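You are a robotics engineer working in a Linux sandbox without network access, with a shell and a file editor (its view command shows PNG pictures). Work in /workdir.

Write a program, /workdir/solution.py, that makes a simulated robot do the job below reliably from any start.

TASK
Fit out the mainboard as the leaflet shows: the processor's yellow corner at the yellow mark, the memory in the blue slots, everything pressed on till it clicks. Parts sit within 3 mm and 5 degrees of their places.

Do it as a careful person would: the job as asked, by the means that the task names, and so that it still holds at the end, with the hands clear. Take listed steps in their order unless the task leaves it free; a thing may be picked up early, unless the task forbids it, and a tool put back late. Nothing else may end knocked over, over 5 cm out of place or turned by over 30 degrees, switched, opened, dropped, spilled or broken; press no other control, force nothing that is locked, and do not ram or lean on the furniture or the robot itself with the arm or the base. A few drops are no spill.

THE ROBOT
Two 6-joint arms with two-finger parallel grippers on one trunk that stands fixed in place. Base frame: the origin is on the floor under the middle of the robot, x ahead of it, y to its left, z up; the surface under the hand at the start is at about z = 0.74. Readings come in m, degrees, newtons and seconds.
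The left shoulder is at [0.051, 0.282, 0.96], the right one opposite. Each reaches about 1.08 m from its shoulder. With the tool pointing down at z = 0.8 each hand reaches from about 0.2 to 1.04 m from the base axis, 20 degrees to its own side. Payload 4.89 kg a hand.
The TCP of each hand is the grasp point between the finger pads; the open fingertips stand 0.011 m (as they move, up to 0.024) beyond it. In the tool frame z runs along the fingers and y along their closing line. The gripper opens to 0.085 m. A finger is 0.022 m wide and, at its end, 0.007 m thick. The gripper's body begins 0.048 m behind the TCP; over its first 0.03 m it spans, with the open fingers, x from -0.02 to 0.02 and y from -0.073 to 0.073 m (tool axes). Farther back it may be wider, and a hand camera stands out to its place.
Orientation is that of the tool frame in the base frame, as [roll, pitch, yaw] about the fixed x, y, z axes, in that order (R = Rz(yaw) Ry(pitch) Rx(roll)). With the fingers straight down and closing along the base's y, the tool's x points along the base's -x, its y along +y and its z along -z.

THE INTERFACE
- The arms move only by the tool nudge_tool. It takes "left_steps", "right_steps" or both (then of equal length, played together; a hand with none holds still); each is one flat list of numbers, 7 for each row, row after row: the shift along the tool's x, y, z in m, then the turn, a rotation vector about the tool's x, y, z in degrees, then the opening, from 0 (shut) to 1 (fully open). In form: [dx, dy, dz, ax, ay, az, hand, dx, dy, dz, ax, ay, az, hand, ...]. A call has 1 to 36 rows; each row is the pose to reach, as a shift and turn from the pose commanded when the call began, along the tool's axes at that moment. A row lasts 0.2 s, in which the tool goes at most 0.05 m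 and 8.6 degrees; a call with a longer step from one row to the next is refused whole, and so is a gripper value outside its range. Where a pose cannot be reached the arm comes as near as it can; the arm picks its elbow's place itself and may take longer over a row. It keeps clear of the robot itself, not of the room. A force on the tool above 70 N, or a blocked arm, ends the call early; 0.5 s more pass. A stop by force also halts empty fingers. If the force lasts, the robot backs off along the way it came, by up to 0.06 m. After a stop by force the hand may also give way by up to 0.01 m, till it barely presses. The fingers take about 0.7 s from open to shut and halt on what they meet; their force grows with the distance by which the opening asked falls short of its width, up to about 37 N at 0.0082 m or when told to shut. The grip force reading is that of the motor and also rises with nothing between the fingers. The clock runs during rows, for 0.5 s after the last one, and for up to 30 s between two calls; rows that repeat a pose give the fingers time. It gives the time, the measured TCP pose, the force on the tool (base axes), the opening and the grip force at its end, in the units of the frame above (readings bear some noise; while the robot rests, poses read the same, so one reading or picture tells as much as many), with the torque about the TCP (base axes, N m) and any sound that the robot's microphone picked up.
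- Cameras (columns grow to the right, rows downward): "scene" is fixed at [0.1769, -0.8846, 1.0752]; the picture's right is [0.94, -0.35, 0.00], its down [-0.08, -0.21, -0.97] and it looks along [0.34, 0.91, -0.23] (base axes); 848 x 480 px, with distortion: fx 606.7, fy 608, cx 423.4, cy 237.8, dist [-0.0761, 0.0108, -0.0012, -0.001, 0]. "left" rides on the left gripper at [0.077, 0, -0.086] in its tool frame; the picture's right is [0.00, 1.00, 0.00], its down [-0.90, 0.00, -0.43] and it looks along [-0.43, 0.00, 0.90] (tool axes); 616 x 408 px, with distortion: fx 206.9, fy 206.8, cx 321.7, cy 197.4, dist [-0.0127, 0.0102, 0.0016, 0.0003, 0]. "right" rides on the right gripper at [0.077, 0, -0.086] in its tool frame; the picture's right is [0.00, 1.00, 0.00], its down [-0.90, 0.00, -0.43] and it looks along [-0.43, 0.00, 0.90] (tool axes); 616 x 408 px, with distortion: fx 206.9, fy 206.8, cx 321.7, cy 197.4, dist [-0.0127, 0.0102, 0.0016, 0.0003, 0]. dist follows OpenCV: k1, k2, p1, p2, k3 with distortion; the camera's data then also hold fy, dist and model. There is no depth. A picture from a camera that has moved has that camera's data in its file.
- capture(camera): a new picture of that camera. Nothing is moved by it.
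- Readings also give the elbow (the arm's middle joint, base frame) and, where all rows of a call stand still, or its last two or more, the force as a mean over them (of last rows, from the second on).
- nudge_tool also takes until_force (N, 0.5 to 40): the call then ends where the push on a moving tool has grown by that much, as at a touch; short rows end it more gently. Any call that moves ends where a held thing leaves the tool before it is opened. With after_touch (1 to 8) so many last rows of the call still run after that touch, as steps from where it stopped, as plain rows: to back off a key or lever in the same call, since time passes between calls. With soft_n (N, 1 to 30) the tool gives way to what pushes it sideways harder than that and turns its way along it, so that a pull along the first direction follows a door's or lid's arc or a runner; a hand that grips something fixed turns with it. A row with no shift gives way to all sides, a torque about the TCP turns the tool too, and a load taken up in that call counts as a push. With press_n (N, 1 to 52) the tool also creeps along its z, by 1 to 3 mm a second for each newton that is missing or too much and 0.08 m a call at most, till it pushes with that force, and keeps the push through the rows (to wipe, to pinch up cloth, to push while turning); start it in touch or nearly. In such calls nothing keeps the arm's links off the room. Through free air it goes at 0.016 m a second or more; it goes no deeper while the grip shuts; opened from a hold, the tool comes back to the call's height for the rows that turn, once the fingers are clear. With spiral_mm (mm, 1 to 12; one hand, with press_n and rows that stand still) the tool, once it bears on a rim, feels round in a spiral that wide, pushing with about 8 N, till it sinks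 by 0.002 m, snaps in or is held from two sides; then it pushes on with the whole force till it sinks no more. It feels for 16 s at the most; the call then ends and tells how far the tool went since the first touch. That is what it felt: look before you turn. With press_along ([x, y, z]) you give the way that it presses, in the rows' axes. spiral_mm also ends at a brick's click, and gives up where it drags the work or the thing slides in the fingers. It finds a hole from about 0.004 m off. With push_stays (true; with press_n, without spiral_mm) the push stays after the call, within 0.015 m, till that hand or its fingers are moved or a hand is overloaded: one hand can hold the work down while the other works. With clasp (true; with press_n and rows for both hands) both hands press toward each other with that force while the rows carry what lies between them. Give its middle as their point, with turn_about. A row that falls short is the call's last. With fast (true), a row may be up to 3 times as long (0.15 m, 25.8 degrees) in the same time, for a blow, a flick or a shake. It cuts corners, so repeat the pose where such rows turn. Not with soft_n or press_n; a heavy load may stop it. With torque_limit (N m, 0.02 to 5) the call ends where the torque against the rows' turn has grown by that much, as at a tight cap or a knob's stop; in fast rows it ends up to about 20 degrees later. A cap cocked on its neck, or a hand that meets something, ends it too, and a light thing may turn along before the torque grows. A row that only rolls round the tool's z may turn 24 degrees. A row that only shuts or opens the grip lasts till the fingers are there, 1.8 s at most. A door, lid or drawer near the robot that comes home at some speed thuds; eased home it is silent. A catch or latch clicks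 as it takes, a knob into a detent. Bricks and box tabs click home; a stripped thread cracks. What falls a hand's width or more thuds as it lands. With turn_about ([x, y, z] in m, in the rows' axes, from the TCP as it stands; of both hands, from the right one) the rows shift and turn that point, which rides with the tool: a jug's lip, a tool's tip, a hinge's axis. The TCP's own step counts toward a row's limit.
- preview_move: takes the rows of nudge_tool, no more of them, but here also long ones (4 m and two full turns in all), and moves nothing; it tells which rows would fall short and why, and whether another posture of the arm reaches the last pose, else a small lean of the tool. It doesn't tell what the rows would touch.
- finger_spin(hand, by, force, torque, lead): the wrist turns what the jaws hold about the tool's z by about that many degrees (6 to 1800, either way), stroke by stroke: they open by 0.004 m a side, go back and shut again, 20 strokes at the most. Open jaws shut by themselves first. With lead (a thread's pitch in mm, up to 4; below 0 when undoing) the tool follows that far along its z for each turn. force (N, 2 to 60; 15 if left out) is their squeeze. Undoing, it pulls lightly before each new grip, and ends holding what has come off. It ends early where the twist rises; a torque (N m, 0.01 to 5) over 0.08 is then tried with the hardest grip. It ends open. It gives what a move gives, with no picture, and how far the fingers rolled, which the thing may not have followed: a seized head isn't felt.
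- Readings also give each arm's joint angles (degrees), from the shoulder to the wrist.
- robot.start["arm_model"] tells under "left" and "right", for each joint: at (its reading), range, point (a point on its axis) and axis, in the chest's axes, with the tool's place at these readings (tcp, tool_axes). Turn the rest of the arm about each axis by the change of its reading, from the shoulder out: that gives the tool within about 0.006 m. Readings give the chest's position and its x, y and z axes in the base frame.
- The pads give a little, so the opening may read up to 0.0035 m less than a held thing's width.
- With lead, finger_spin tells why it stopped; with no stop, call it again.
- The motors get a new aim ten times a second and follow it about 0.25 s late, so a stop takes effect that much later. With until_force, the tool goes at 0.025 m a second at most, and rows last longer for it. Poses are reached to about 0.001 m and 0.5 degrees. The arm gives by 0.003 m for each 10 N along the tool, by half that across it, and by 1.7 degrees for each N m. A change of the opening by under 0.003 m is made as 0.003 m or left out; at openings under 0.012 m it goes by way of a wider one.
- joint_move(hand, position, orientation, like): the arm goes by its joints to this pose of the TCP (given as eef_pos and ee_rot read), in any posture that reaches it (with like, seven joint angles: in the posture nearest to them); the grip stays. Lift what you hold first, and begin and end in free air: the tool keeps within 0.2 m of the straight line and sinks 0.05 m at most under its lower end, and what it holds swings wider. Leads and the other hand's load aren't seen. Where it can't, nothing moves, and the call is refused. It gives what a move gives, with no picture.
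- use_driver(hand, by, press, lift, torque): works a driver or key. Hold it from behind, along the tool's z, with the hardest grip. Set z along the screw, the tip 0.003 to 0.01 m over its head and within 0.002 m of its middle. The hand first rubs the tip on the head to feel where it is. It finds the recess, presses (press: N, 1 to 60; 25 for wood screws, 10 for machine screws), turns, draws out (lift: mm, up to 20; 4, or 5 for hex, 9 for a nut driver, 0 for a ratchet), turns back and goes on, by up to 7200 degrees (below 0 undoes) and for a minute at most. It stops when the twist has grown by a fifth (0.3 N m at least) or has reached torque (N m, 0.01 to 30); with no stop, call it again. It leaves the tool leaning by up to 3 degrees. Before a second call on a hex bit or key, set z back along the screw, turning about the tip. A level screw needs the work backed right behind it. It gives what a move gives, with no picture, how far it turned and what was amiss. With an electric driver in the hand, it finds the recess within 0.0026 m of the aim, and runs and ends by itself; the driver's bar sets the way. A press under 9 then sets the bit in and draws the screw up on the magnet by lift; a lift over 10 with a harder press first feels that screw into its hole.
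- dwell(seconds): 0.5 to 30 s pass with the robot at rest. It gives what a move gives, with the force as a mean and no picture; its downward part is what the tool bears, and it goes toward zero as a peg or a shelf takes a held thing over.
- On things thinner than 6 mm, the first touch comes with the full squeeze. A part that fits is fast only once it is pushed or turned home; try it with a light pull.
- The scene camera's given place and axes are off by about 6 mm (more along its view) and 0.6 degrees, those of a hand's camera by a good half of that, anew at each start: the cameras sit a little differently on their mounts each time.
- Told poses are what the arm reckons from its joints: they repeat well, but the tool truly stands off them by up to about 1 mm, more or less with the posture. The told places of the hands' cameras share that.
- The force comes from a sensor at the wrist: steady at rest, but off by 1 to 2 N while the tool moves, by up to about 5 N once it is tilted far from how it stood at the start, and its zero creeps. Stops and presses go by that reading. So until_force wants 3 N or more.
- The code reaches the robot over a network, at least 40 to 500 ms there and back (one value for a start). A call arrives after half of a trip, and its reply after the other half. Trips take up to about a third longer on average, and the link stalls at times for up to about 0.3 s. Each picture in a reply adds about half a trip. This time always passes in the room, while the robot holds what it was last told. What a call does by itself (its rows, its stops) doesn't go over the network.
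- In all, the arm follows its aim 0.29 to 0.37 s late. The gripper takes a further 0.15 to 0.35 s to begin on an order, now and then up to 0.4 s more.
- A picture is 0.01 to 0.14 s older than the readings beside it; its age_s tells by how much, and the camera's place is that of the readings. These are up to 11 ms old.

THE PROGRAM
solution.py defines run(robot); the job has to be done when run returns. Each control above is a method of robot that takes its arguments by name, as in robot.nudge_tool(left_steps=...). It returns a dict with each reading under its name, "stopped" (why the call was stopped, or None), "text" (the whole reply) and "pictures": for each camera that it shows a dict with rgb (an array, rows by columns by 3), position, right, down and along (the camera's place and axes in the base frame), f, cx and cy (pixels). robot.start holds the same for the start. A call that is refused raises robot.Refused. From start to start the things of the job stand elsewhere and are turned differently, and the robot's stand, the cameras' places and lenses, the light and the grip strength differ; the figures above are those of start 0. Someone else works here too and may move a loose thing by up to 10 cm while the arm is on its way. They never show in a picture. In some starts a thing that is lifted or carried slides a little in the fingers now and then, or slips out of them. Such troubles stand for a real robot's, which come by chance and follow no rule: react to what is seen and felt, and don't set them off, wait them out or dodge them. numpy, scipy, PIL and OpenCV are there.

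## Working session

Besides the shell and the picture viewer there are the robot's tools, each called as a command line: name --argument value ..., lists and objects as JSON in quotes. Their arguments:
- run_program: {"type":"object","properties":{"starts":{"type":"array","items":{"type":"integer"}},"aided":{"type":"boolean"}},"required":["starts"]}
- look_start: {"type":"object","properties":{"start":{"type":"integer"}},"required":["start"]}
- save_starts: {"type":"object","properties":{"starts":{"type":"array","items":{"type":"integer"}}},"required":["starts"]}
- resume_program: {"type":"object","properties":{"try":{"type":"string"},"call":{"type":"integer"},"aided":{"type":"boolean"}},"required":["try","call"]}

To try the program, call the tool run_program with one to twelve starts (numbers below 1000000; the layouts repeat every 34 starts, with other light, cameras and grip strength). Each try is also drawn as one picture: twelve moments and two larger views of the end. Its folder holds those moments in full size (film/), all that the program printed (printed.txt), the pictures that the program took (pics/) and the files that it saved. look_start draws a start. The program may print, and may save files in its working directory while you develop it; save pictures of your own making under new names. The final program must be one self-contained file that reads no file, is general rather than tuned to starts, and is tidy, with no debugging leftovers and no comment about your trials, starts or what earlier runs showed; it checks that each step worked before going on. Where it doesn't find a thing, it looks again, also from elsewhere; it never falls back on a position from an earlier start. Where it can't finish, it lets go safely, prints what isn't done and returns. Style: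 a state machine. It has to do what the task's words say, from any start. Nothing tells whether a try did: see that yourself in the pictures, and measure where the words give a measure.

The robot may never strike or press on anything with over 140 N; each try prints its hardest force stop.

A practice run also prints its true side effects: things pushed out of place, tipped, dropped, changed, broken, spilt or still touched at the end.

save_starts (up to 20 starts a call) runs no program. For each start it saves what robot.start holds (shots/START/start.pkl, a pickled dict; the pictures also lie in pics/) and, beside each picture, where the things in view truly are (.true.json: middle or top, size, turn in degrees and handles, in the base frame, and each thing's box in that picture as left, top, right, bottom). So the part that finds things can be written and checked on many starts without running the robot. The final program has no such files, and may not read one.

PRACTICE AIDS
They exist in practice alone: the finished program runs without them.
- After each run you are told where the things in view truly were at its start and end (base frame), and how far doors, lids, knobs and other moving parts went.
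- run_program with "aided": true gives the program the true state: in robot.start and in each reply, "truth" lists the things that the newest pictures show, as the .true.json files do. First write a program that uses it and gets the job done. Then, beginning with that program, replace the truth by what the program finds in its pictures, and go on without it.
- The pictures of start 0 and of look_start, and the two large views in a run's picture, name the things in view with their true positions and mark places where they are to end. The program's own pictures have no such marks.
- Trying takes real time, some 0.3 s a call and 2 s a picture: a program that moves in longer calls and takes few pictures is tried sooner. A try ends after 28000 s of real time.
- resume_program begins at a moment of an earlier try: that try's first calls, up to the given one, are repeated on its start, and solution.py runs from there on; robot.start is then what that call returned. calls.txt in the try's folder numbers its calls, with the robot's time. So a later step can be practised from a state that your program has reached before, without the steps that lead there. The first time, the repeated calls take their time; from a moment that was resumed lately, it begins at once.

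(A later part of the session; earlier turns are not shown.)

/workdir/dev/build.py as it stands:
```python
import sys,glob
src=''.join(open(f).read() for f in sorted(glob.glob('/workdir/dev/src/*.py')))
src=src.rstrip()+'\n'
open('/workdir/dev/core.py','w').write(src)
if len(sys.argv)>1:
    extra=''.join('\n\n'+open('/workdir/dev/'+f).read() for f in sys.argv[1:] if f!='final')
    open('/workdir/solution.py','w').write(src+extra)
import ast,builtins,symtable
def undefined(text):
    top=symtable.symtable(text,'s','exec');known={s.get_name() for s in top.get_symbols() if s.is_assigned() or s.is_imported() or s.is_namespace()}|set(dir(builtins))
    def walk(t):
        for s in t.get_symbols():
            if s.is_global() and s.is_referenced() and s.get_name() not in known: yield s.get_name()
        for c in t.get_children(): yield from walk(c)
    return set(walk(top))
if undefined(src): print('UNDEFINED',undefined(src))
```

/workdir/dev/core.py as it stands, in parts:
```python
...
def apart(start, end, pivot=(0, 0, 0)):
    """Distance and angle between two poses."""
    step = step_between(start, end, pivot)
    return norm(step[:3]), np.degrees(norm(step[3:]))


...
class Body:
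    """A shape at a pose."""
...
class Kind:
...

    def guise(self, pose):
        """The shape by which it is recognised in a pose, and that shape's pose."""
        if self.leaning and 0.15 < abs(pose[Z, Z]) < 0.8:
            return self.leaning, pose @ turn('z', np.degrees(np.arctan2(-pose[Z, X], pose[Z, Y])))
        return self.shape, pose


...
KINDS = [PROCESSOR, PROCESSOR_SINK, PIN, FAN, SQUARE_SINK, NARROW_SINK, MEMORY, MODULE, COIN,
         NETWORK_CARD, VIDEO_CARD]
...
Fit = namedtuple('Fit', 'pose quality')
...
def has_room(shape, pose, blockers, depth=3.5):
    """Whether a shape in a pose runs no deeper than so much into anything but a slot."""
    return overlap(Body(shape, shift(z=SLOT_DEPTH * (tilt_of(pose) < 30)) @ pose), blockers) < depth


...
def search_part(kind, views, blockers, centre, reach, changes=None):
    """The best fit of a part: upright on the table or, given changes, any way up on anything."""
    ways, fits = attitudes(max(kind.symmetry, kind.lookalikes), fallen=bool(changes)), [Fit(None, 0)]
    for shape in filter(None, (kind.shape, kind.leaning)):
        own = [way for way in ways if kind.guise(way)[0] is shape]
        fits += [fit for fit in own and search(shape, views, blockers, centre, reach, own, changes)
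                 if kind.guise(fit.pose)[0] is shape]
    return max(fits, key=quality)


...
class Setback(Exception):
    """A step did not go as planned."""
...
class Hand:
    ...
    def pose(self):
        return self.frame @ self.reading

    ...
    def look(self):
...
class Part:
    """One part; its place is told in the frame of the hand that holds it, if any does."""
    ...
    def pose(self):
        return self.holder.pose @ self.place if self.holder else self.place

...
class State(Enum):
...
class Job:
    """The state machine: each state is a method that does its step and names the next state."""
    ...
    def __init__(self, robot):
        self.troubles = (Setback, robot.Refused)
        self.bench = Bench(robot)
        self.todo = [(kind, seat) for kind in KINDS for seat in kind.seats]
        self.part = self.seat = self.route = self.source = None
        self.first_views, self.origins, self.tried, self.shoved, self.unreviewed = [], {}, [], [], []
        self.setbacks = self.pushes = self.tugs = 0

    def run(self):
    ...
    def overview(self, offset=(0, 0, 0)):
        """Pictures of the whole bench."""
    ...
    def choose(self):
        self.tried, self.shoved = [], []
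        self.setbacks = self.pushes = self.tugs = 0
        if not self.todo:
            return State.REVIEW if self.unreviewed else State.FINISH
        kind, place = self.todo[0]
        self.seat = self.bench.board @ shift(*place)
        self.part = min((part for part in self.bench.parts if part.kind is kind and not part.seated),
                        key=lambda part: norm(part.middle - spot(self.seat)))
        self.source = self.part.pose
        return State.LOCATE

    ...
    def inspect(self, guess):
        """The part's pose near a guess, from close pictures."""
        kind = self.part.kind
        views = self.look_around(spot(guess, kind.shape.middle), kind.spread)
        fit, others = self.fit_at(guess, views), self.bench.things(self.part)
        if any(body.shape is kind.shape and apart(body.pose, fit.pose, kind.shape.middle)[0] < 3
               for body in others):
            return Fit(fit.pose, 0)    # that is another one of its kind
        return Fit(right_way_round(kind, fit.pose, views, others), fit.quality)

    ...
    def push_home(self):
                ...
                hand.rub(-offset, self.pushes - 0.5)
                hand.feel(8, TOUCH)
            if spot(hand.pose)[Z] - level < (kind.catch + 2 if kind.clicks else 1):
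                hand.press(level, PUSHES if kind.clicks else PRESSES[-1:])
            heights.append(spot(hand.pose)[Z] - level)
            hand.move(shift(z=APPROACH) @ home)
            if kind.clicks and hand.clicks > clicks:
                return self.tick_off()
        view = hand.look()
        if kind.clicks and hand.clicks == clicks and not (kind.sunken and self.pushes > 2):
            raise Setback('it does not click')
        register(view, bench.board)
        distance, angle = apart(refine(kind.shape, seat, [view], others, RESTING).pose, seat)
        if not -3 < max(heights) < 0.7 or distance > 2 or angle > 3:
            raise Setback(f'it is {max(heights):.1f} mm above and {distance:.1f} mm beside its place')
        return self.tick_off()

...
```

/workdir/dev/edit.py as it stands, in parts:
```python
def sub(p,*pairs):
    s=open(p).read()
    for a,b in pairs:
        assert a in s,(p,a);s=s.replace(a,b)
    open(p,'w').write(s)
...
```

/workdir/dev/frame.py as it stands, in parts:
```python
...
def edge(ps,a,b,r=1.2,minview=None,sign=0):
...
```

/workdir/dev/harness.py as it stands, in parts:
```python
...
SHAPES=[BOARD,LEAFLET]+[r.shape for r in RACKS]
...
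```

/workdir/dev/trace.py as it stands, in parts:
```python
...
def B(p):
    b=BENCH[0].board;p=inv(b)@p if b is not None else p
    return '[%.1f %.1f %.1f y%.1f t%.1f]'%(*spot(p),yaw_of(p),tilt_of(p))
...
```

View /tmp/m.png

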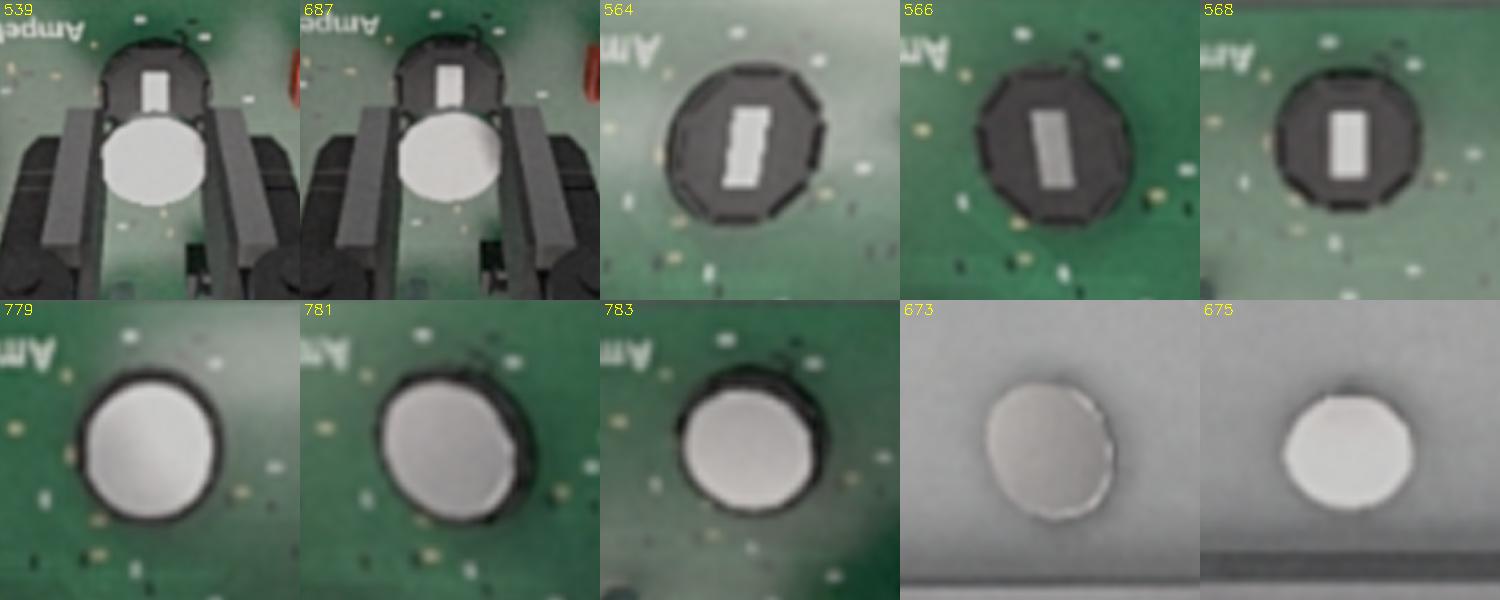

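```bash
cd /workdir/dev; grep -h -A9 "== push_home processor" ../runs/029*/trace.txt | grep -E "feel . .. 28N" | awk '{printf "%s ", $11}'; python3 - <<'EOF'
from edit import *
sub('src/b1_models.py',
("    def guise(self, pose):",'''    def may_rest(self, pose):
        """A disc does not stay on its edge."""
        return not self.leaning or abs(pose[Z, Z]) > 0.3

    def guise(self, pose):'''))
sub('src/c2_search.py',
("if kind.guise(way)[0] is shape]","if kind.guise(way)[0] is shape and kind.may_rest(way)]"),
("if kind.guise(fit.pose)[0] is shape]","if kind.guise(fit.pose)[0] is shape and kind.may_rest(fit.pose)]"))
sub('src/h_job.py',
("""        if any(body.shape is kind.shape and apart(body.pose, fit.pose, kind.shape.middle)[0] < 3
               for body in others):
            return Fit(fit.pose, 0)    # that is another one of its kind
""","""        twins = [body.pose for body in others if body.shape is kind.shape]
        if (any(apart(pose, fit.pose, kind.shape.middle)[0] < 3 for pose in twins + self.vacant)
                or not (kind.may_rest(fit.pose) and has_room(kind.shape, fit.pose, others, 4.5))):
            return Fit(fit.pose, 0)
"""),
("""        self.first_views, self.origins, self.tried, self.shoved, self.unreviewed = [], {}, [], [], []
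""","""        self.first_views, self.origins, self.unreviewed = [], {}, []
        # For the part in work: the grasps tried, where it was shoved, and where it was felt not to be.
        self.tried, self.shoved, self.vacant = [], [], []
"""),
("        self.tried, self.shoved = [], []\n","        self.tried, self.shoved, self.vacant = [], [], []\n"),
("""        self.pushes = self.tugs = 0
        if not self.route.goal:""","""        self.pushes, self.tugs, self.vacant = 0, 0, []
        if not self.route.goal:"""),
("""        view = hand.look()
        if kind.clicks and""","""        if kind.sunken and max(heights) < -1.6:
            self.vacant.append(seat)
            raise Setback('its seat is empty')
        view = hand.look()
        if kind.clicks and"""))
EOF
cat > mkresume.py <<'EOF'
# python3 mkresume.py RUN CALL [only] -> resume.py: restores the bench as logged at that call
import sys,pickle
from core import *
L=pickle.load(open('/workdir/runs/%s/log.pkl'%sys.argv[1],'rb'));n=int(sys.argv[2])
l=[l for l in L if l['n']>=n][0];first=[l for l in L if l['tag']=='locate'][0];B=inv(l['board'])
open('resume.py','w').write('''
def _survey(J):
    b=J.bench;b.fixtures+=[Body(SHAPES[s],b.board@np.array(p)) for s,p in %r]
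    b.parts=[Part(KINDS[k],b.board@np.array(p),None,s) for k,p,s in %r]
    J.origins={q:Body(q.kind.shape,b.board@np.array(p)) for q,p in zip(b.parts,%r)}
    J.todo=J.todo[sum(p.seated for p in b.parts):][:%s]
    J.first_views=J.overview();return State.CHOOSE
Job.survey=_survey
'''%([(s,(B@p).tolist()) for s,p in l['fixtures'][1:]],[(k,(B@p).tolist(),s) for k,p,h,s in l['parts']],[(B@p).tolist() for k,p,h,s in first['parts']],sys.argv[3] if len(sys.argv)>3 else 99))
EOF
python3 build.py; python3 mkresume.py 029_start151 213 1; python3 build.py harness.py trace.py resume.py; sed -n '210,214p' ../runs/029_start151/calls.txt
```

```text
30.6 61.7 61.5 30.8 61.7 30.8 61.6 31.2 62.2 30.9 61.7 30.6 61.7 30.9 61.9 30.3 61.4 30.9 61.9 30.7 62.0 30.6 61.8 210 374.7 s capture
211 376.7 s nudge_tool
212 376.8 s capture
213 382.4 s nudge_tool
214 382.4 s capture
```

resume_program --try "029_start151" --call 212 --aided true

```text
start 151: the program ran to its end; ended at 662 s after 149 calls; force stops 0; side effects: none; picture: runs/030_start151/film.png
truly, at the start (base frame, m): processor middle [0.466, -0.15, 0.756], turned -88.0 degrees; processor heat sink middle [0.647, -0.155, 0.758], turned -96.0 degrees; coin cell middle [0.462, -0.197, 0.751], turned -100.0 degrees; push pin middle [0.573, -0.275, 0.762], turned -90.0 degrees; push pin middle [0.613, -0.275, 0.762], turned -90.0 degrees; push pin middle [0.653, -0.275, 0.762], turned -90.0 degrees; push pin middle [0.693, -0.275, 0.762], turned -90.0 degrees; cooler fan middle [0.852, -0.137, 0.747], turned 105.0 degrees; memory stick middle [0.673, 0.369, 0.76], turned -90.0 degrees; memory stick middle [0.673, 0.333, 0.76], turned -90.0 degrees; memory stick middle [0.673, 0.297, 0.76],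 turned -90.0 degrees; memory stick middle [0.673, 0.261, 0.76], turned -90.0 degrees; red video card middle [0.524, 0.323, 0.784], turned -90.0 degrees; blue network card middle [0.466, 0.335, 0.784], turned -90.0 degrees; security module middle [0.468, 0.247, 0.757], turned -90.0 degrees; narrow heat sink middle [0.462, 0.173, 0.752], turned -70.0 degrees
truly, at the end (base frame, m): processor middle [0.648, 0.06, 0.765], turned -90.0 degrees; processor heat sink middle [0.647, -0.155, 0.758], turned -96.0 degrees; coin cell middle [0.461, -0.196, 0.751], turned -95.0 degrees; push pin middle [0.573, -0.275, 0.762], turned -90.0 degrees; push pin middle [0.613, -0.275, 0.762], turned -90.0 degrees; push pin middle [0.653, -0.275, 0.762], turned -90.0 degrees; push pin middle [0.693, -0.275, 0.762], turned -90.0 degrees; cooler fan middle [0.852, -0.137, 0.747], turned 105.0 degrees; memory stick middle [0.673, 0.369, 0.76], turned -90.0 degrees; memory stick middle [0.673, 0.333, 0.76], turned -90.0 degrees; memory stick middle [0.673, 0.297, 0.76], turned -90.0 degrees; memory stick middle [0.673, 0.261, 0.76], turned -90.0 degrees; red video card middle [0.524, 0.323, 0.784], turned -90.0 degrees; security module middle [0.468, 0.247, 0.757], turned -90.0 degrees; narrow heat sink middle [0.462, 0.173, 0.752], turned -70.0 degrees; narrow heat sink middle [0.466, -0.266, 0.752], turned -5.0 degrees
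calls 145 time 656.0
```

```bash
cd /workdir/dev; ./rg 030_start151 55 400 "search" | cut -c1-175 | head -60
```

```text
61 == choose 
61 == locate processor
68 fit_at [-64.0 -198.3 -15.6 y-76.4 t179.9] q0.63 moved 0.4 0.1
68 end [-64.0 -198.3 -15.6 y-76.4 t179.9] T [ 0.5 -0.4 -0.9] yaw 200.0 tilt 180.0
68 == pick processor
68 plan_route r(w37.5 o60 y20 t45 c4.4+8.3)->r(w37.5 o50 y-30 t68 c9.8+8.3) taker l(w37.5 o50 y-120 t68 c10.6+0.0)
70 refine [-64.0 -198.5 -15.7 y-76.6 t179.9] q0.52 moved 0.2 0.1
72 feel r 51 5N -> False [-69.4 -200.9 1.1 y19.8 t44.9] w59.8 c 0
73 grip r 0.0 -> 37.7
74 draw True [-69.3 -201.0 30.4 y19.8 t44.9] w37.7
74 end [-63.3 -198.3 11.2 y-73.7 t179.8] T [ 0.8 -1.3 -0.7] yaw 200.0 tilt 180.0
74 == measure processor
80 fit_in_hand change [-0.1 -0.1 -0.8 -0. -0.3 0. ] q0.41
80 plan_route -->r(w37.7 o50 y-30 t68 c9.8+0.0) taker l(w37.5 o50 y-120 t68 c10.6+0.0)
80 end [-63.9 1.4 106.3 y-34.7 t135.3] T [ 0.3 -0.7 -0.4] yaw 235.0 tilt 135.0
80 == hand_over processor
85 refine [-59.1 -1.1 137.3 y-119.7 t67.3] q0.34 moved 2.4 0.0
89 feel l 45 5N -> False [-72.6 7.0 146.7 y-119.7 t67.3] w50.0 c 0
90 grip l 0.0 -> 37.7
91 grip r 49.7 -> 49.3
92 feel r 90 20N -> False [32.2 -53.2 171.8 y-29.8 t67.8] w49.3 c 0
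94 end [-56.0 -1.8 142.0 y-119.8 t67.5] T [-1.6 -0.9 -3.6] yaw 150.0 tilt 70.0
94 == measure processor
100 fit_in_hand change [ 0.2 -0. 1.6 0.3 3.7 -0.1] q0.15
100 end [-64.9 -0.5 102.5 y-55.1 t0.1] T [-2.5 -3.1 -0.4] yaw 215.0 tilt 2.0
100 == lay_down processor
103 feel l 50 5N -> True [-62.9 -205.5 1.8 y-2.4 t0.2] w37.7 c 0
104 grip l 38.5 -> 38.8
105 grip l 51.7 -> 51.7
106 end [-63.1 -202.0 -16.8 y-2.4 t0.5] T [ 0.6 -3.6 -4.1] yaw 268.0 tilt 0.0
106 == locate processor
114 fit_at [-62.6 -204.7 -17.9 y-2.1 t0.0] q0.37 moved 3.0 0.6
114 end [-62.6 -204.7 -17.9 y-92.1 t0.0] T [ 0.1 -0.9 -3. ] yaw 268.0 tilt 0.0
114 == pick processor
114 plan_route r(w32.0 o54 y-2 t0 c0.0+3.0)=>r(w32.0 o40 y90 t0 c1.1+3.0)
116 refine [-63.0 -204.9 -17.9 y-92.1 t0.0] q0.51 moved 0.5 0.0
117 feel r 51 5N -> False [-62.8 -204.6 0.6 y-2.0 t0.1] w54.1 c 0
118 grip r 0.0 -> 32.0
119 draw True [-63.1 -204.5 31.0 y-2.0 t0.0] w32.0
119 plan_route r(w32.0 o40 y90 t0 c1.1+0.0)=>r(w32.0 o40 y90 t0 c1.1+0.0)
119 end [-63.5 -204.9 9.1 y-92.1 t0.1] T [ 1. -0.7 -3. ] yaw 268.0 tilt 0.0
119 == insert processor
125 feel r 23 5N -> True [34.7 -0.3 28.6 y89.9 t0.4] w32.0 c 0
129 grip r 32.8 -> 32.6
130 grip r 40.0 -> 40.1
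131 end [35.0 0.0 3.0 y-0.0 t0.0] T [ 0.5 -0.6 -0.9] yaw 0.0 tilt 0.0
131 == push_home processor
132 grip r 0.0 -> 0.0
135 feel r 18 5N -> True [35.2 -0.3 31.0 y45.1 t0.3] w0.0 c 0
136 feel r 20 28N -> True [35.2 -0.0 31.0 y45.1 t0.3] w0.0 c 0
138 refine [35.6 0.4 2.9 y0.1 t0.0] q0.41 moved 0.8 0.1
138 end [35.0 0.0 3.0 y-0.0 t0.0] T [ 0.5 -0.6 -0.9] yaw 0.0 tilt 0.0
138 == choose processor
138 == finish processor
139 grip r 5.0 -> 6.1
141 feel r 25 9N -> False [34.9 -0.1 144.6 y45.1 t0.1] w6.1 c 0
142 grip r 6.1 -> 6.1
144 feel r 25 9N -> False [34.9 0.2 215.0 y45.1 t0.1] w6.1 c 0
145 end [35.0 0.0 3.0 y-0.0 t0.0] T [ 0.5 -0.6 -0.9] yaw 0.0 tilt 0.0
149 ENDTILT 17 [('coin cel', 39)]
```

```bash
cd /workdir; ls; ls dev dev/src; wc -l dev/src/*.py; ls runs | tail -20
```

```text
dev
pics
runs
shots
solution.py
start0
dev:
I.npy
Z.npy
_tmp.py
ba.pkl
ba.py
base0.py
build.py
cal6.py
core.py
crop.py
dbg.py
drops.py
edit.py
ev.py
ev1.py
ev2.py
ev3.py
frame.py
geo.py
harness.py
hts.py
late.py
marks.npy
marks.py
mem.py
memx.py
memy.py
mk
mkresume.py
mock.py
mont.py
nat.py
nom.py
py
q.py
quick.py
r5l.pkl
r6.pkl
r7l.pkl
resume.py
rg
rk.py
sab.py
sh
side.py
slips.py
src
st.py
sv.py
sweep.py
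t_err.py
t_model.py
t_phys.py
t_survey.py
tab.py
tilts.py
tr
trace.py
viz.py

dev/src:
a_geometry.py
b1_models.py
b2_marks.py
c1_vision.py
c2_search.py
d_hand.py
e_board.py
f_bench.py
g_plan.py
h_job.py
   358 dev/src/a_geometry.py
   230 dev/src/b1_models.py
    22 dev/src/b2_marks.py
   265 dev/src/c1_vision.py
   263 dev/src/c2_search.py
   208 dev/src/d_hand.py
    68 dev/src/e_board.py
   112 dev/src/f_bench.py
   235 dev/src/g_plan.py
   605 dev/src/h_job.py
  2366 total
026_start147
027_start143
027_start144
027_start147
028_start143
028_start144
028_start147
029_start150
029_start151
029_start152
029_start153
029_start154
029_start155
029_start156
029_start157
029_start159
029_start160
029_start161
029_start163
030_start151
```

```bash
cd /workdir; cat dev/src/h_job.py
```

```text
# ---------------------------------------------------------------------------------- the job

TOUCH, NUDGE, PULL = 5, 9, 30    # newtons
PRESSES, PUSHES = (14, 21, 28), (22, 34)    # newtons, with a part in the fingers and under them
# Hand poses over the board (the left hand's; the right's are mirrored): place, roll, pitch, yaw.
CALIBRATION_POSES = [(30, 0, 90, 20, 0, 0), (20, 30, 75, 0, 0, 60), (10, 0, 80, 0, 0, 0),
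                     (20, -30, 75, 0, 0, -60), (0, 0, 90, 0, -20, 0), (30, -10, 85, -30, 0, 0)]
SURVEY_PLACES = [(-133, 130), (7, 150), (127, 150), (127, 320), (7, 320), (-133, 320)]
BENCH_REACH = (350, 480)    # how far from the board things are looked for
# Where around its seat a part that does not go in is tried.
FEELERS = [(0, 0), (0.9, 0), (-0.9, 0), (0, 0.9), (0, -0.9)]
LIMP = 1.3    # so much wider than a part, the fingers stop squeezing but do not move
LEAN = 3.2    # degrees; a seated part that leans more is straightened
RESTING, FIXED = doubt((8, 8, 0.25), (0.2, 0.2, 15)), doubt(0.05, 0.05)


class State(Enum):
    FIND_BOARD = auto()
    CALIBRATE = auto()
    SURVEY = auto()
    CHOOSE = auto()
    LOCATE = auto()
    SEARCH = auto()
    PICK = auto()
    SLIDE_OUT = auto()
    MEASURE = auto()
    SET_DOWN = auto()
    LAY_DOWN = auto()
    HAND_OVER = auto()
    INSERT = auto()
    PUSH_HOME = auto()
    REVIEW = auto()
    STRAIGHTEN = auto()
    RECOVER = auto()
    FINISH = auto()
    DONE = auto()


class Job:
    """The state machine: each state is a method that does its step and names the next state."""

    PATIENCE = 12    # setbacks that are borne on one part

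    def __init__(self, robot):
        self.troubles = (Setback, robot.Refused)
        self.bench = Bench(robot)
        self.todo = [(kind, seat) for kind in KINDS for seat in kind.seats]
        self.part = self.seat = self.route = self.source = None
        self.first_views, self.origins, self.unreviewed = [], {}, []
        # For the part in work: the grasps tried, where it was shoved, and where it was felt not to be.
        self.tried, self.shoved, self.vacant = [], [], []
        self.setbacks = self.pushes = self.tugs = 0

    def run(self):
        state = State.FIND_BOARD
        while state is not State.DONE:
            try:
                state = getattr(self, state.name.lower())()
            except self.troubles as trouble:
                print(f'{self.part.kind.name if self.part else "survey"}, {state.name}: {trouble}')
                self.setbacks += 1
                state = State.RECOVER if self.setbacks <= self.PATIENCE else State.FINISH

    # -- getting to know the bench

    def find_board(self):
        bench, views = self.bench, []
        for hand in bench.hands:
            hand.move(shift(z=max(1070 - spot(hand.pose)[Z], 0)) @ hand.pose)
        for x, y in ((520, 230), (680, 200), (420, 160), (600, 330)):
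            for hand in bench.hands:
                hand.move(shift(x + 15 * self.setbacks, hand.outward * y, 1070))
            views = views[-2:] + [hand.look() for hand in bench.hands]
            fits = search(BOARD, views, [], (600, 0, bench.table), 350, attitudes())
            if fits and fits[0].quality > 0.13:
                bench.board = levelled(fits[0].pose)
                bench.fixtures, bench.parts = [Body(BOARD, bench.board)], []
                return State.CALIBRATE
        raise Setback('the mainboard is not in sight')

    def calibrate(self):
        """Measures each camera's mount on the board, and ties both arms to the board."""
        bench = self.bench
        for hand in bench.hands:
            bench.rest(hand.other)
            views = []
            for pose in np.multiply(CALIBRATION_POSES, [1, hand.outward] * 3):
                pose = bench.board @ shift(*pose[:3]) @ turn('xyz', pose[3:])
                bench.travel(hand, bench.viewpoint(hand, pose))
                views.append(hand.look())
            mount, board = calibrate(views, bench.board)
            if hand is bench.hands[0]:
                bench.board = board
            hand.mount, hand.frame = hand.mount @ mount, bench.board @ inv(board) @ hand.frame
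        bench.table = spot(bench.board)[Z] - BOARD_HEIGHT
        bench.fixtures = [Body(BOARD, bench.board)]
        return State.SURVEY

    def overview(self, offset=(0, 0, 0)):
        """Pictures of the whole bench."""
        bench, views = self.bench, []
        for hand in bench.hands[::-1]:
            bench.rest(hand.other)
            hand.opening = SPAN
            for x, y in SURVEY_PLACES:
                pose = bench.board @ shift(x, hand.outward * y, 185) @ shift(*offset)
                bench.travel(hand, bench.viewpoint(hand, pose))
                views.append(hand.look())
        return views

    def survey(self):
        """Finds the leaflet, the racks with their parts, and the parts that lie loose."""
        racked = {kind for rack in RACKS for kind, _ in rack.stock}
        missing = [LEAFLET, *RACKS[::-1], *(kind for kind, _ in self.todo if kind not in racked)]
        for offset in ((0, 0, 0), (-50, 60, -20), (-25, -60, 30)):
            views = self.overview(offset)
            self.first_views = self.first_views if any(offset) else views
            missing = [thing for thing in missing if not self.discover(thing, views)]
            if not missing:
                self.origins = {part: part.body for part in self.bench.parts}
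                return State.CHOOSE
        raise Setback('some things are not in sight')

    def discover(self, thing, views):
        bench = self.bench
        centre = spot(bench.board, (0, 0, -BOARD_HEIGHT))
        reach, ways, least = BENCH_REACH, attitudes(), 0.23
        if thing is LEAFLET:
            shape, centre, reach = LEAFLET_FOOT, centre + [270, 0, 0], (140, 350)
            ways = [way for way in ways if abs(yaw_of(way)) < 40]
        elif thing in RACKS:
            shape = thing.stocked
        else:
            shape, least = thing.shape, thing.quality
            ways = attitudes(max(thing.symmetry, thing.lookalikes))
        fits = search(shape, views, bench.things(), centre, reach, ways)
        if not fits or fits[0].quality < least:
            return False
        pose = shift(*spot(fits[0].pose)[:2], bench.table) @ turn('z', yaw_of(fits[0].pose))
        if thing is LEAFLET:
            bench.fixtures.append(Body(LEAFLET, pose))
        elif thing in RACKS:
            bench.fixtures.append(Body(thing.shape, pose))
            bench.parts += [Part(kind, pose @ shift(*place)) for kind, place in thing.stock]
        else:
            bench.parts.append(Part(thing, right_way_round(thing, pose, views, bench.things())))
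        return True

    # -- finding the next part

    def choose(self):
        self.tried, self.shoved, self.vacant = [], [], []
        self.setbacks = self.pushes = self.tugs = 0
        if not self.todo:
            return State.REVIEW if self.unreviewed else State.FINISH
        kind, place = self.todo[0]
        self.seat = self.bench.board @ shift(*place)
        self.part = min((part for part in self.bench.parts if part.kind is kind and not part.seated),
                        key=lambda part: norm(part.middle - spot(self.seat)))
        self.source = self.part.pose
        return State.LOCATE

    def locate(self):
        """Takes a close look at the part where it is thought to be."""
        part, kind = self.part, self.part.kind
        fit = self.inspect(part.pose)
        miss = apart(fit.pose, part.pose, kind.shape.middle)[0]
        undisturbed = miss < 4 and not self.setbacks
        if miss > 17 or fit.quality < kind.quality * (0.7 if undisturbed else 1):
            return State.SEARCH
        return self.found_at(fit.pose)

    def search(self):
        """Looks for a part that was moved or has fallen, by what has changed since the survey."""
        bench, kind = self.bench, self.part.kind
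        gone = [body for part, body in self.origins.items() if part.seated or part is self.part]
        known = [body for body in gone if spot(body.pose)[Z] > bench.table + 10]
        known += [part.body for part in bench.parts if part.seated]
        changes = Changes(self.first_views, self.overview(), bench.table + 12, bench.things(self.part),
                          gone, known, self.origins[self.part])
        best = Fit(None, 0)
        for guess in self.guesses(changes):
            fit = self.inspect(guess)
            plain = kind.stands and tilt_of(fit.pose) < 3 and fit.quality > 1.3 * kind.quality
            best = max(best, fit if plain else changes.weighed(kind.shape, fit), key=quality)
            if best.quality > kind.quality:
                break
        if best.quality < 0.6 * kind.quality:
            raise Setback('it is not in sight')
        return self.found_at(best.pose)

    def guesses(self, changes):
        """Poses that a lost part may have: where something is new, along its way, or anywhere."""
        bench, part, kind = self.bench, self.part, self.part.kind
        centre = spot(bench.board, (0, 0, -BOARD_HEIGHT))

        def finds(views, place, reach, fallen=True):
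            fit = search_part(kind, views, bench.things(part), (*place[:2], bench.table), reach,
                              fallen and changes)
            return [fit.pose] * int(fit.quality > 0.55 * kind.quality)

        hints = list(changes.places(lattice(BENCH_REACH, 4) + centre, 4 + self.setbacks))
        hints.insert(1 if self.tried else 0, part.middle)
        for place in hints:
            yield from finds(self.look_around(place), place, 30 + kind.shape.radius)
        for place in (part.middle, spot(self.source), spot(bench.board, (SOCKET_X, 0, 15))):
            views = self.look_around(place, 90, 140 - 5 * self.setbacks)
            yield from finds(views, place, 60)
            yield from finds(views, place, 140)
        yield from finds(changes.views, centre, BENCH_REACH, fallen=not kind.stands)

    def found_at(self, pose):
        self.part.pose = pose
        return State.PUSH_HOME if self.at_seat() and self.pushes < 3 else State.PICK

    def inspect(self, guess):
        """The part's pose near a guess, from close pictures."""
        kind = self.part.kind
        views = self.look_around(spot(guess, kind.shape.middle), kind.spread)
        fit, others = self.fit_at(guess, views), self.bench.things(self.part)
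        twins = [body.pose for body in others if body.shape is kind.shape]
        if (any(apart(pose, fit.pose, kind.shape.middle)[0] < 3 for pose in twins + self.vacant)
                or not (kind.may_rest(fit.pose) and has_room(kind.shape, fit.pose, others, 4.5))):
            return Fit(fit.pose, 0)
        return Fit(right_way_round(kind, fit.pose, views, others), fit.quality)

    def look_around(self, point, spread=55, height=85):
        """Pictures of a place from three sides, by the nearer hand."""
        bench, views = self.bench, []
        hand = bench.nearer_hand(point)
        bench.rest(hand.other)
        hand.opening = SPAN
        for x, y in (40 + spread / 2, spread), (40 + spread / 2, -spread), (50 - spread, 0):
            bench.travel(hand, bench.viewpoint(hand, shift(*point + [x, hand.outward * y, height])))
            views.append(hand.look())
        return views

    def fit_at(self, guess, views):
        """Fits the part near a guess; as resting flat unless the pictures clearly say no."""
        shape, guise, others = self.part.kind.shape, self.part.kind.guise, self.bench.things(self.part)
        free = max((refine(*guise(guess @ alias), views, others) for alias in self.part.kind.aliases),
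                   key=quality)
        beside = shift(*step_between(guess, free.pose, shape.middle)[:2]) @ guess
        starts = [bedded(shape, pose, others) for pose in (guess, beside, free.pose)]
        fits = [refine(*guise(pose), views, others, RESTING) for pose in starts] + [free]
        trust = 1.3 if apart(starts[0], guess)[1] < 12 else 1.12
        return fits[np.argmax(np.multiply([fit.quality for fit in fits], (trust, trust, 1.12, 1)))]

    def seat_for(self, pose):
        """The seat, turned so as to be nearest to a pose of the part."""
        return min(self.seat @ self.part.kind.turns, key=lambda seat: apart(seat, pose)[1])

    def at_seat(self):
        """Whether the part is so close to its seat that it can be pressed home from there."""
        part, seat = self.part, self.seat_for(self.part.pose)
        offset, play = spot(part.pose) - spot(seat), 6 if part.kind.sunken else 2.5
        return (norm(offset[:2]) < play and offset[Z] < part.kind.catch + 2
                and apart(seat, part.pose)[1] < 2.5 * play)

    # -- taking it

    def holds(self, grasps):
        """Pairs of hand and grasp; the farther hand and grasps that have failed cost more."""
        holds, nearer = [], self.bench.nearer_hand(self.part.middle)
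        for grasp in grasps:
            cost = grasp.cost + sum(1.0 + 0.7 * np.allclose(grasp.hold[:3, :3], old.hold[:3, :3], atol=0.1)
                                    for old in self.tried[1:] if abs(old.width - grasp.width) < 1)
            holds += [(hand, grasp._replace(cost=cost + (hand is not nearer))) for hand in self.bench.hands]
        return holds

    def pick(self):
        part, bench, at_seat = self.part, self.bench, self.at_seat()
        self.route = plan_route(bench, part, self.seat, self.holds(grasps_of(part.kind)))
        if not self.route and sum(old.askew for old in self.tried) < 2 + 2 * len(self.shoved):
            self.route = plan_fetch(part.body, bench.things(part), self.holds(askew_grasps(part)),
                                    GRAZING if self.jams() else LEAST_GAP)
        if not self.route:
            return State.SLIDE_OUT
        stand = self.route.start
        self.source = part.pose = stand.pose
        self.tried.append(stand.grasp)
        if len(self.tried) > self.PATIENCE:
            return State.FINISH
        bench.rest(stand.hand.other)
        self.aim(stand)
        self.seize(stand)
        # A loose part that did not come along the last time may be wedged; a twist frees it.
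        twist = 15 * (-1) ** self.tugs if self.tugs and part.kind.stands and not at_seat else 0
        self.tugs += 1
        if not stand.hand.draw(30, PULL, twist):
            part.hand_to(None)
            if not at_seat:
                raise Setback('it does not come free')
            self.let_go(stand.hand, stand.opening)
            return self.tick_off()
        self.pushes, self.tugs, self.vacant = 0, 0, []
        if not self.route.goal:
            return State.LAY_DOWN
        as_planned = tilt_of(stand.pose) < 3 and abs(stand.hand.width - stand.grasp.width) < 2.6
        return self.next_leg() if as_planned else State.MEASURE

    def jams(self):
        """How often the part was to be pushed away from where it still lies."""
        return sum(norm(self.part.middle - place) < 10 for place in self.shoved)

    def slide_out(self):
        """Pushes a part that the fingers cannot get around into the open, with their tips."""
        part, bench = self.part, self.bench
        choices = list(islice(shoves(bench, part), 1 + self.jams() % 4))
        self.shoved.append(part.middle)
        if choices:
            stand, stroke = choices[-1]
            hand, way = stand.hand, np.r_[unit(stroke), 0]
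            bench.rest(hand.other)
            hand.grip(0)
            bench.travel(hand, shift(z=30) @ stand.grasp.hold)
            hand.feel(32.5, TOUCH, slow=33)
            start = spot(hand.pose)
            for _ in range(3):    # the fingertips may catch on the ground
                hand.move(shift(z=0.8) @ hand.pose)
                if not hand.feel(max(norm(stroke) - way @ (spot(hand.pose) - start), 1), NUDGE, way, slow=0):
                    break
            gained = way @ (spot(hand.pose) - start)
            self.source = part.pose = shift(*way * (gained - 4)) @ part.pose
            hand.move(shift(*-3 * way[:2], 1) @ hand.pose)
        raise Setback('the fingers could not get around it')

    def aim(self, stand):
        """Brings the open hand before the part, and makes sure that the part is still there."""
        hand, part, others = stand.hand, self.part, self.bench.things(self.part)
        hand.opening = stand.opening
        self.bench.travel(hand, part.pose @ stand.grasp.hold @ shift(z=APPROACH))
        shape, pose = part.kind.guise(part.pose)
        fit = refine(shape, pose, [hand.look()], others, doubt((0.25, 0.5, 0.05), 0.1, hand.pose), (2, 1))
        if fit.quality < 0.4 * part.kind.quality and not part.holder and self.setbacks < 2:
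            raise Setback('it is no longer where it was seen')
        if apart(fit.pose, pose)[0] < 2:
            part.pose = fit.pose @ inv(pose) @ part.pose
        hand.settle(part.pose @ stand.grasp.hold @ shift(z=APPROACH))

    def seize(self, stand):
        hand, grasp, kind = stand.hand, stand.grasp, self.part.kind
        target = self.part.pose @ grasp.hold
        deeper = Body(gripper(grasp.width), target @ shift(z=-6))
        scant = grasp.scant and not self.part.holder and clearance(
            deeper, [part.body for part in self.bench.parts if part is not self.part], 1) > 0
        if hand.feel(APPROACH + 6 * scant, TOUCH, -target[:3, Z], slow=14 + 6 * scant):
            if spot(inv(target) @ hand.pose)[Z] > 2.5:
                raise Setback('the fingers met something on their way')
            # The fingertips advance as they shut; around a thin part they are to brush the ground.
            advance = fingertip(grasp.width) - fingertip(stand.opening)
            hand.play([shift(z=-1.5 if scant else advance + 0.3) @ hand.pose] * 2)
        hand.grip(0)
        widths = [grip.width for grip in kind.grips] if kind.sunken else [grasp.width]
        fitting = grasp.askew or min(widths) - 2.2 < hand.width < max(widths) + 2.6
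        if hand.width < 0.5 or not fitting:
            raise Setback(f'the fingers closed to {hand.width:.1f} mm instead of {grasp.width:.1f} mm')
        self.part.hand_to(hand)

    def measure(self):
        """Holds the part over the board, where both cameras see how it sits in the fingers."""
        part, bench = self.part, self.bench
        hand, shape, side = part.holder, part.kind.shape, -part.holder.outward
        station = bench.board @ shift(-65, 0, 105)
        facing = turn('z', side * (35 if hand.width < 15 and shape.radius > 40 else 55))
        pose = station @ facing @ shift(*-spot(part.place, shape.middle))
        while not bench.is_free(hand, pose, pose, 12) and pose[Z, 3] < bench.table + 300:
            station, pose = shift(z=15) @ station, shift(z=15) @ pose
        bench.travel(hand, pose)
        hand.other.opening = 15
        beside = station @ shift(40, side * 100, -15) @ turn('x', -side * 40) @ shift(z=fingertip(0))
        while not bench.is_free(hand.other, shift(z=60) @ beside, beside, 5) and apart(beside, station)[0] < 220:
            beside = shift(y=side * 15, z=4) @ beside
        bench.travel(hand.other, beside)
        views = [hand.look(), hand.other.look()]
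        held = register(views[0], bench.board) @ hand.pose
        register(views[1], bench.board)
        bench.rest(hand.other)
        fit = fit_in_hand(part.kind, held, part.place, views)
        if fit.quality < 0.6 * part.kind.quality:
            return State.LAY_DOWN
        part.place = inv(held) @ right_way_round(part.kind, fit.pose, views, [])
        return self.next_leg()

    def next_leg(self):
        """Plans on from the way in which the part now sits in the fingers."""
        part, hand = self.part, self.part.holder
        self.route = plan_route(self.bench, part, self.seat, [(hand, Grasp(inv(part.place), hand.width))])
        if not self.route.goal:
            return State.LAY_DOWN
        if self.route.final:
            return State.INSERT
        return State.HAND_OVER if self.route.taker else State.SET_DOWN

    # -- changing the grasp

    def set_down(self):
        goal = self.route.goal
        self.bench.travel(goal.hand, shift(z=45) @ goal.pose @ goal.grasp.hold)
        if not goal.hand.feel(53, TOUCH):
            raise Setback('it does not meet the table')
        self.let_go(goal.hand, goal.opening)
        self.source = self.part.pose = goal.pose
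        return State.LOCATE

    def lay_down(self):
        """Puts whatever the hand holds on a bare spot of the table, whichever way up."""
        part, hand = self.part, self.part.holder
        self.bench.rest(hand.other)
        # A lying part is easiest to take up when its top points at the robot.
        heading = -np.degrees(np.arctan2(-part.place[Y, Z], 0.1 - part.place[X, Z]))
        patch = free_patch(self.bench, part) @ turn('z', np.clip(heading, -110, 110))
        self.bench.travel(hand, shift(z=140) @ patch @ shift(*-spot(part.place, part.kind.shape.middle)[:2]))
        hand.move(shift(z=30 - fall_height(part.kind.shape, part.pose, self.bench.things(part))) @ hand.pose)
        hand.feel(50, TOUCH, slow=36)
        self.let_go(hand, hand.width + 14)
        self.source = part.pose
        return State.LOCATE

    def hand_over(self):
        giver, taker = self.route.goal, self.route.taker
        self.bench.travel(giver.hand, giver.pose @ giver.grasp.hold)
        taker.hand.opening = taker.opening
        self.bench.travel(taker.hand, self.part.pose @ taker.grasp.hold @ shift(z=2 * APPROACH))
        taker.hand.move(self.part.pose @ taker.grasp.hold @ shift(z=APPROACH))
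        self.aim(taker)
        self.seize(taker)
        self.let_go(giver.hand, giver.opening, 2 * APPROACH)
        self.bench.rest(giver.hand)
        return State.MEASURE

    @staticmethod
    def let_go(hand, opening, distance=APPROACH):
        if hand.load:
            sunken = hand.load.kind.sunken
            hand.load.hand_to(None)
            if sunken:
                hand.grip(hand.width + 0.8)    # the pads guide it down
        hand.grip(opening)
        hand.withdraw(distance)

    # -- fitting it

    def insert(self):
        """Lowers the part into its seat and, where the fingers have room, presses it home."""
        part, goal = self.part, self.route.goal
        hand, kind = goal.hand, part.kind
        seated = shift(z=-kind.catch) @ goal.pose
        self.bench.travel(hand, shift(z=kind.rim + 16) @ seated @ goal.grasp.hold)
        home = inv(register(hand.look(), self.bench.board)) @ seated @ goal.grasp.hold
        level, clicks = spot(home)[Z], hand.clicks
        for x, y in FEELERS if self.setbacks else FEELERS[:1]:
            hand.settle(shift(x, y, kind.rim + 9) @ home)
            if not hand.feel(kind.rim + 17, TOUCH if kind.sunken else NUDGE):
                raise Setback('it does not meet its seat')
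            height = spot(hand.pose)[Z] - level
            if hand.clicks > clicks:
                break
            if height < kind.catch + 1.5:
                if kind.sunken:
                    hand.settle(shift(x, y, height + 0.6) @ home)
                    break
                if (hand.press(level, PRESSES if kind.clicks else PRESSES[:1])
                        or spot(hand.pose)[Z] - level < max(height - 2, kind.catch - 2, 1)):
                    break
            hand.move(shift(z=8) @ hand.pose)
        else:
            raise Setback(f'it stands {height:.1f} mm above its seat')
        clicked = kind.clicks and hand.clicks > clicks
        self.let_go(hand, hand.width + LIMP if clicked and kind.crowded else goal.opening)
        self.source = part.pose = seated
        return self.tick_off() if clicked else State.PUSH_HOME

    def push_home(self):
        """Presses the part on with the shut fingers; where no click is due, touch and sight decide."""
        part, bench, kind = self.part, self.bench, self.part.kind
        hand = min(bench.hands, key=lambda hand: norm(spot(hand.pose) - part.middle))
        seat, others = self.seat_for(part.pose), bench.things(part)
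        offset = step_between(seat, part.pose, kind.shape.middle)[:2] * kind.sunken
        clicks, heights = hand.clicks, []
        self.pushes += 1
        bench.rest(hand.other)
        hand.grip(0)
        for x, y in kind.push_at:
            home = pushing_pose(hand, Body(kind.shape, seat), (x, y, 0), others)
            level = spot(home)[Z]
            bench.travel(hand, shift(*offset, kind.rim + 6) @ home)
            if hand.feel(kind.rim + 12, TOUCH) and kind.sunken and self.pushes > 1:
                hand.rub(-offset, self.pushes - 0.5)
                hand.feel(8, TOUCH)
            if spot(hand.pose)[Z] - level < (kind.catch + 2 if kind.clicks else 1):
                hand.press(level, PUSHES if kind.clicks else PRESSES[-1:])
            heights.append(spot(hand.pose)[Z] - level)
            hand.move(shift(z=APPROACH) @ home)
            if kind.clicks and hand.clicks > clicks:
                return self.tick_off()
        if kind.sunken and max(heights) < -1.6:
            self.vacant.append(seat)
            raise Setback('its seat is empty')
        view = hand.look()
        if kind.clicks and hand.clicks == clicks and not (kind.sunken and self.pushes > 2):
            raise Setback('it does not click')
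        register(view, bench.board)
        distance, angle = apart(refine(kind.shape, seat, [view], others, RESTING).pose, seat)
        if not -3 < max(heights) < 0.7 or distance > 2 or angle > 3:
            raise Setback(f'it is {max(heights):.1f} mm above and {distance:.1f} mm beside its place')
        return self.tick_off()

    def tick_off(self):
        self.part.pose, self.part.seated = self.seat_for(self.part.pose), True
        self.todo.pop(0)
        if self.part.kind.crest is not None:
            self.unreviewed.append(self.part)
        return State.CHOOSE

    # -- looking it all over

    def review(self):
        """Looks whether a seated part that has play in its slot has come to lean."""
        part = self.part = self.unreviewed[0]
        views, others = self.look_around(part.middle, 40), self.bench.things(part)
        for view in views:
            register(view, self.bench.board)
        axis = 'y' if abs(yaw_of(part.kind.crest)) > 45 else 'x'
        fit = max((refine(part.kind.shape, part.pose @ turn(axis, angle), views, others, FIXED, (1,))
                   for angle in sorted(np.linspace(-12, 12, 49), key=abs)), key=quality)
        lean, self.source = apart(fit.pose, part.pose)[1], fit.pose
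        if lean > LEAN and self.pushes < 3:
            return State.STRAIGHTEN
        if lean > LEAN:
            print(f'the {part.kind.name} still leans by {lean:.0f} degrees')
        self.unreviewed.pop(0)
        return State.CHOOSE

    def straighten(self):
        """Pinches the top edge of the leaning part and draws it upright."""
        part, bench = self.part, self.bench
        upright = part.pose @ part.kind.crest
        offset = shift(*step_between(upright, self.source @ part.kind.crest)[:3])
        pinches = [Grasp(turn('z', flip) @ shift(z=fingertip(3) - 4.5), 3) for flip in (0, 180)]
        site = Site([offset @ upright], SLACKS[2:], bench.things(part), GRAZING)
        self.pushes += 1
        for (_, hand, grasp, _, opening), in cheapest(self.holds(pinches), [site]):
            bench.rest(hand.other)
            hand.opening = opening
            bench.travel(hand, shift(z=25) @ offset @ upright @ grasp.hold)
            home = inv(register(hand.look(), bench.board)) @ upright @ grasp.hold
            hand.settle(shift(z=12) @ offset @ home)
            if hand.feel(12, TOUCH):
                break
            hand.grip(0)
            hand.settle(home)
            self.let_go(hand, hand.width + 6)
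            return State.REVIEW
        raise Setback('it leans, and the fingers do not get around its top')

    # -- when things go wrong, and at the end

    def back_off(self):
        """Takes the empty hands off whatever they may touch."""
        for hand in self.bench.hands:
            if not hand.load and spot(hand.pose)[Z] < self.bench.table + 240:
                self.let_go(hand, max(hand.opening, hand.width + 5 * (hand.opening == 0)))
                hand.feel(25, NUDGE, (0, 0, 1), slow=0)

    def recover(self):
        """Takes the part up again from wherever it is now."""
        part = self.part
        self.back_off()
        if not part:
            return State.FIND_BOARD
        if part.seated:
            return State.REVIEW
        if part.holder:
            self.bench.rest(part.holder.other)
            part.holder.draw(25, PULL)
            return State.MEASURE
        if norm(step_between(part.pose, self.source)[:2]) < 3:
            part.pose = self.source
        else:
            drop = fall_height(part.kind.shape, part.pose, self.bench.things(part))
            part.pose = shift(z=-drop) @ part.pose
        return State.LOCATE

    def finish(self):
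        """Lets go of what is still held, takes the hands clear and tells what is left undone."""
        for hand in sorted(self.bench.hands, key=lambda hand: bool(hand.load)):
            try:
                self.back_off()
                if hand.load:
                    self.lay_down()
                self.bench.rest(hand)
            except self.troubles as trouble:
                print(f'the {hand.side} hand stays where it is: {trouble}')
        if self.todo:
            print('not fitted:', ', '.join(kind.name for kind, _ in self.todo))
        elif self.unreviewed:
            print('not seen to stand upright:', ', '.join(part.kind.name for part in self.unreviewed))
        else:
            print('the mainboard is fitted out')
        return State.DONE


def run(robot):
    Job(robot).run()
```

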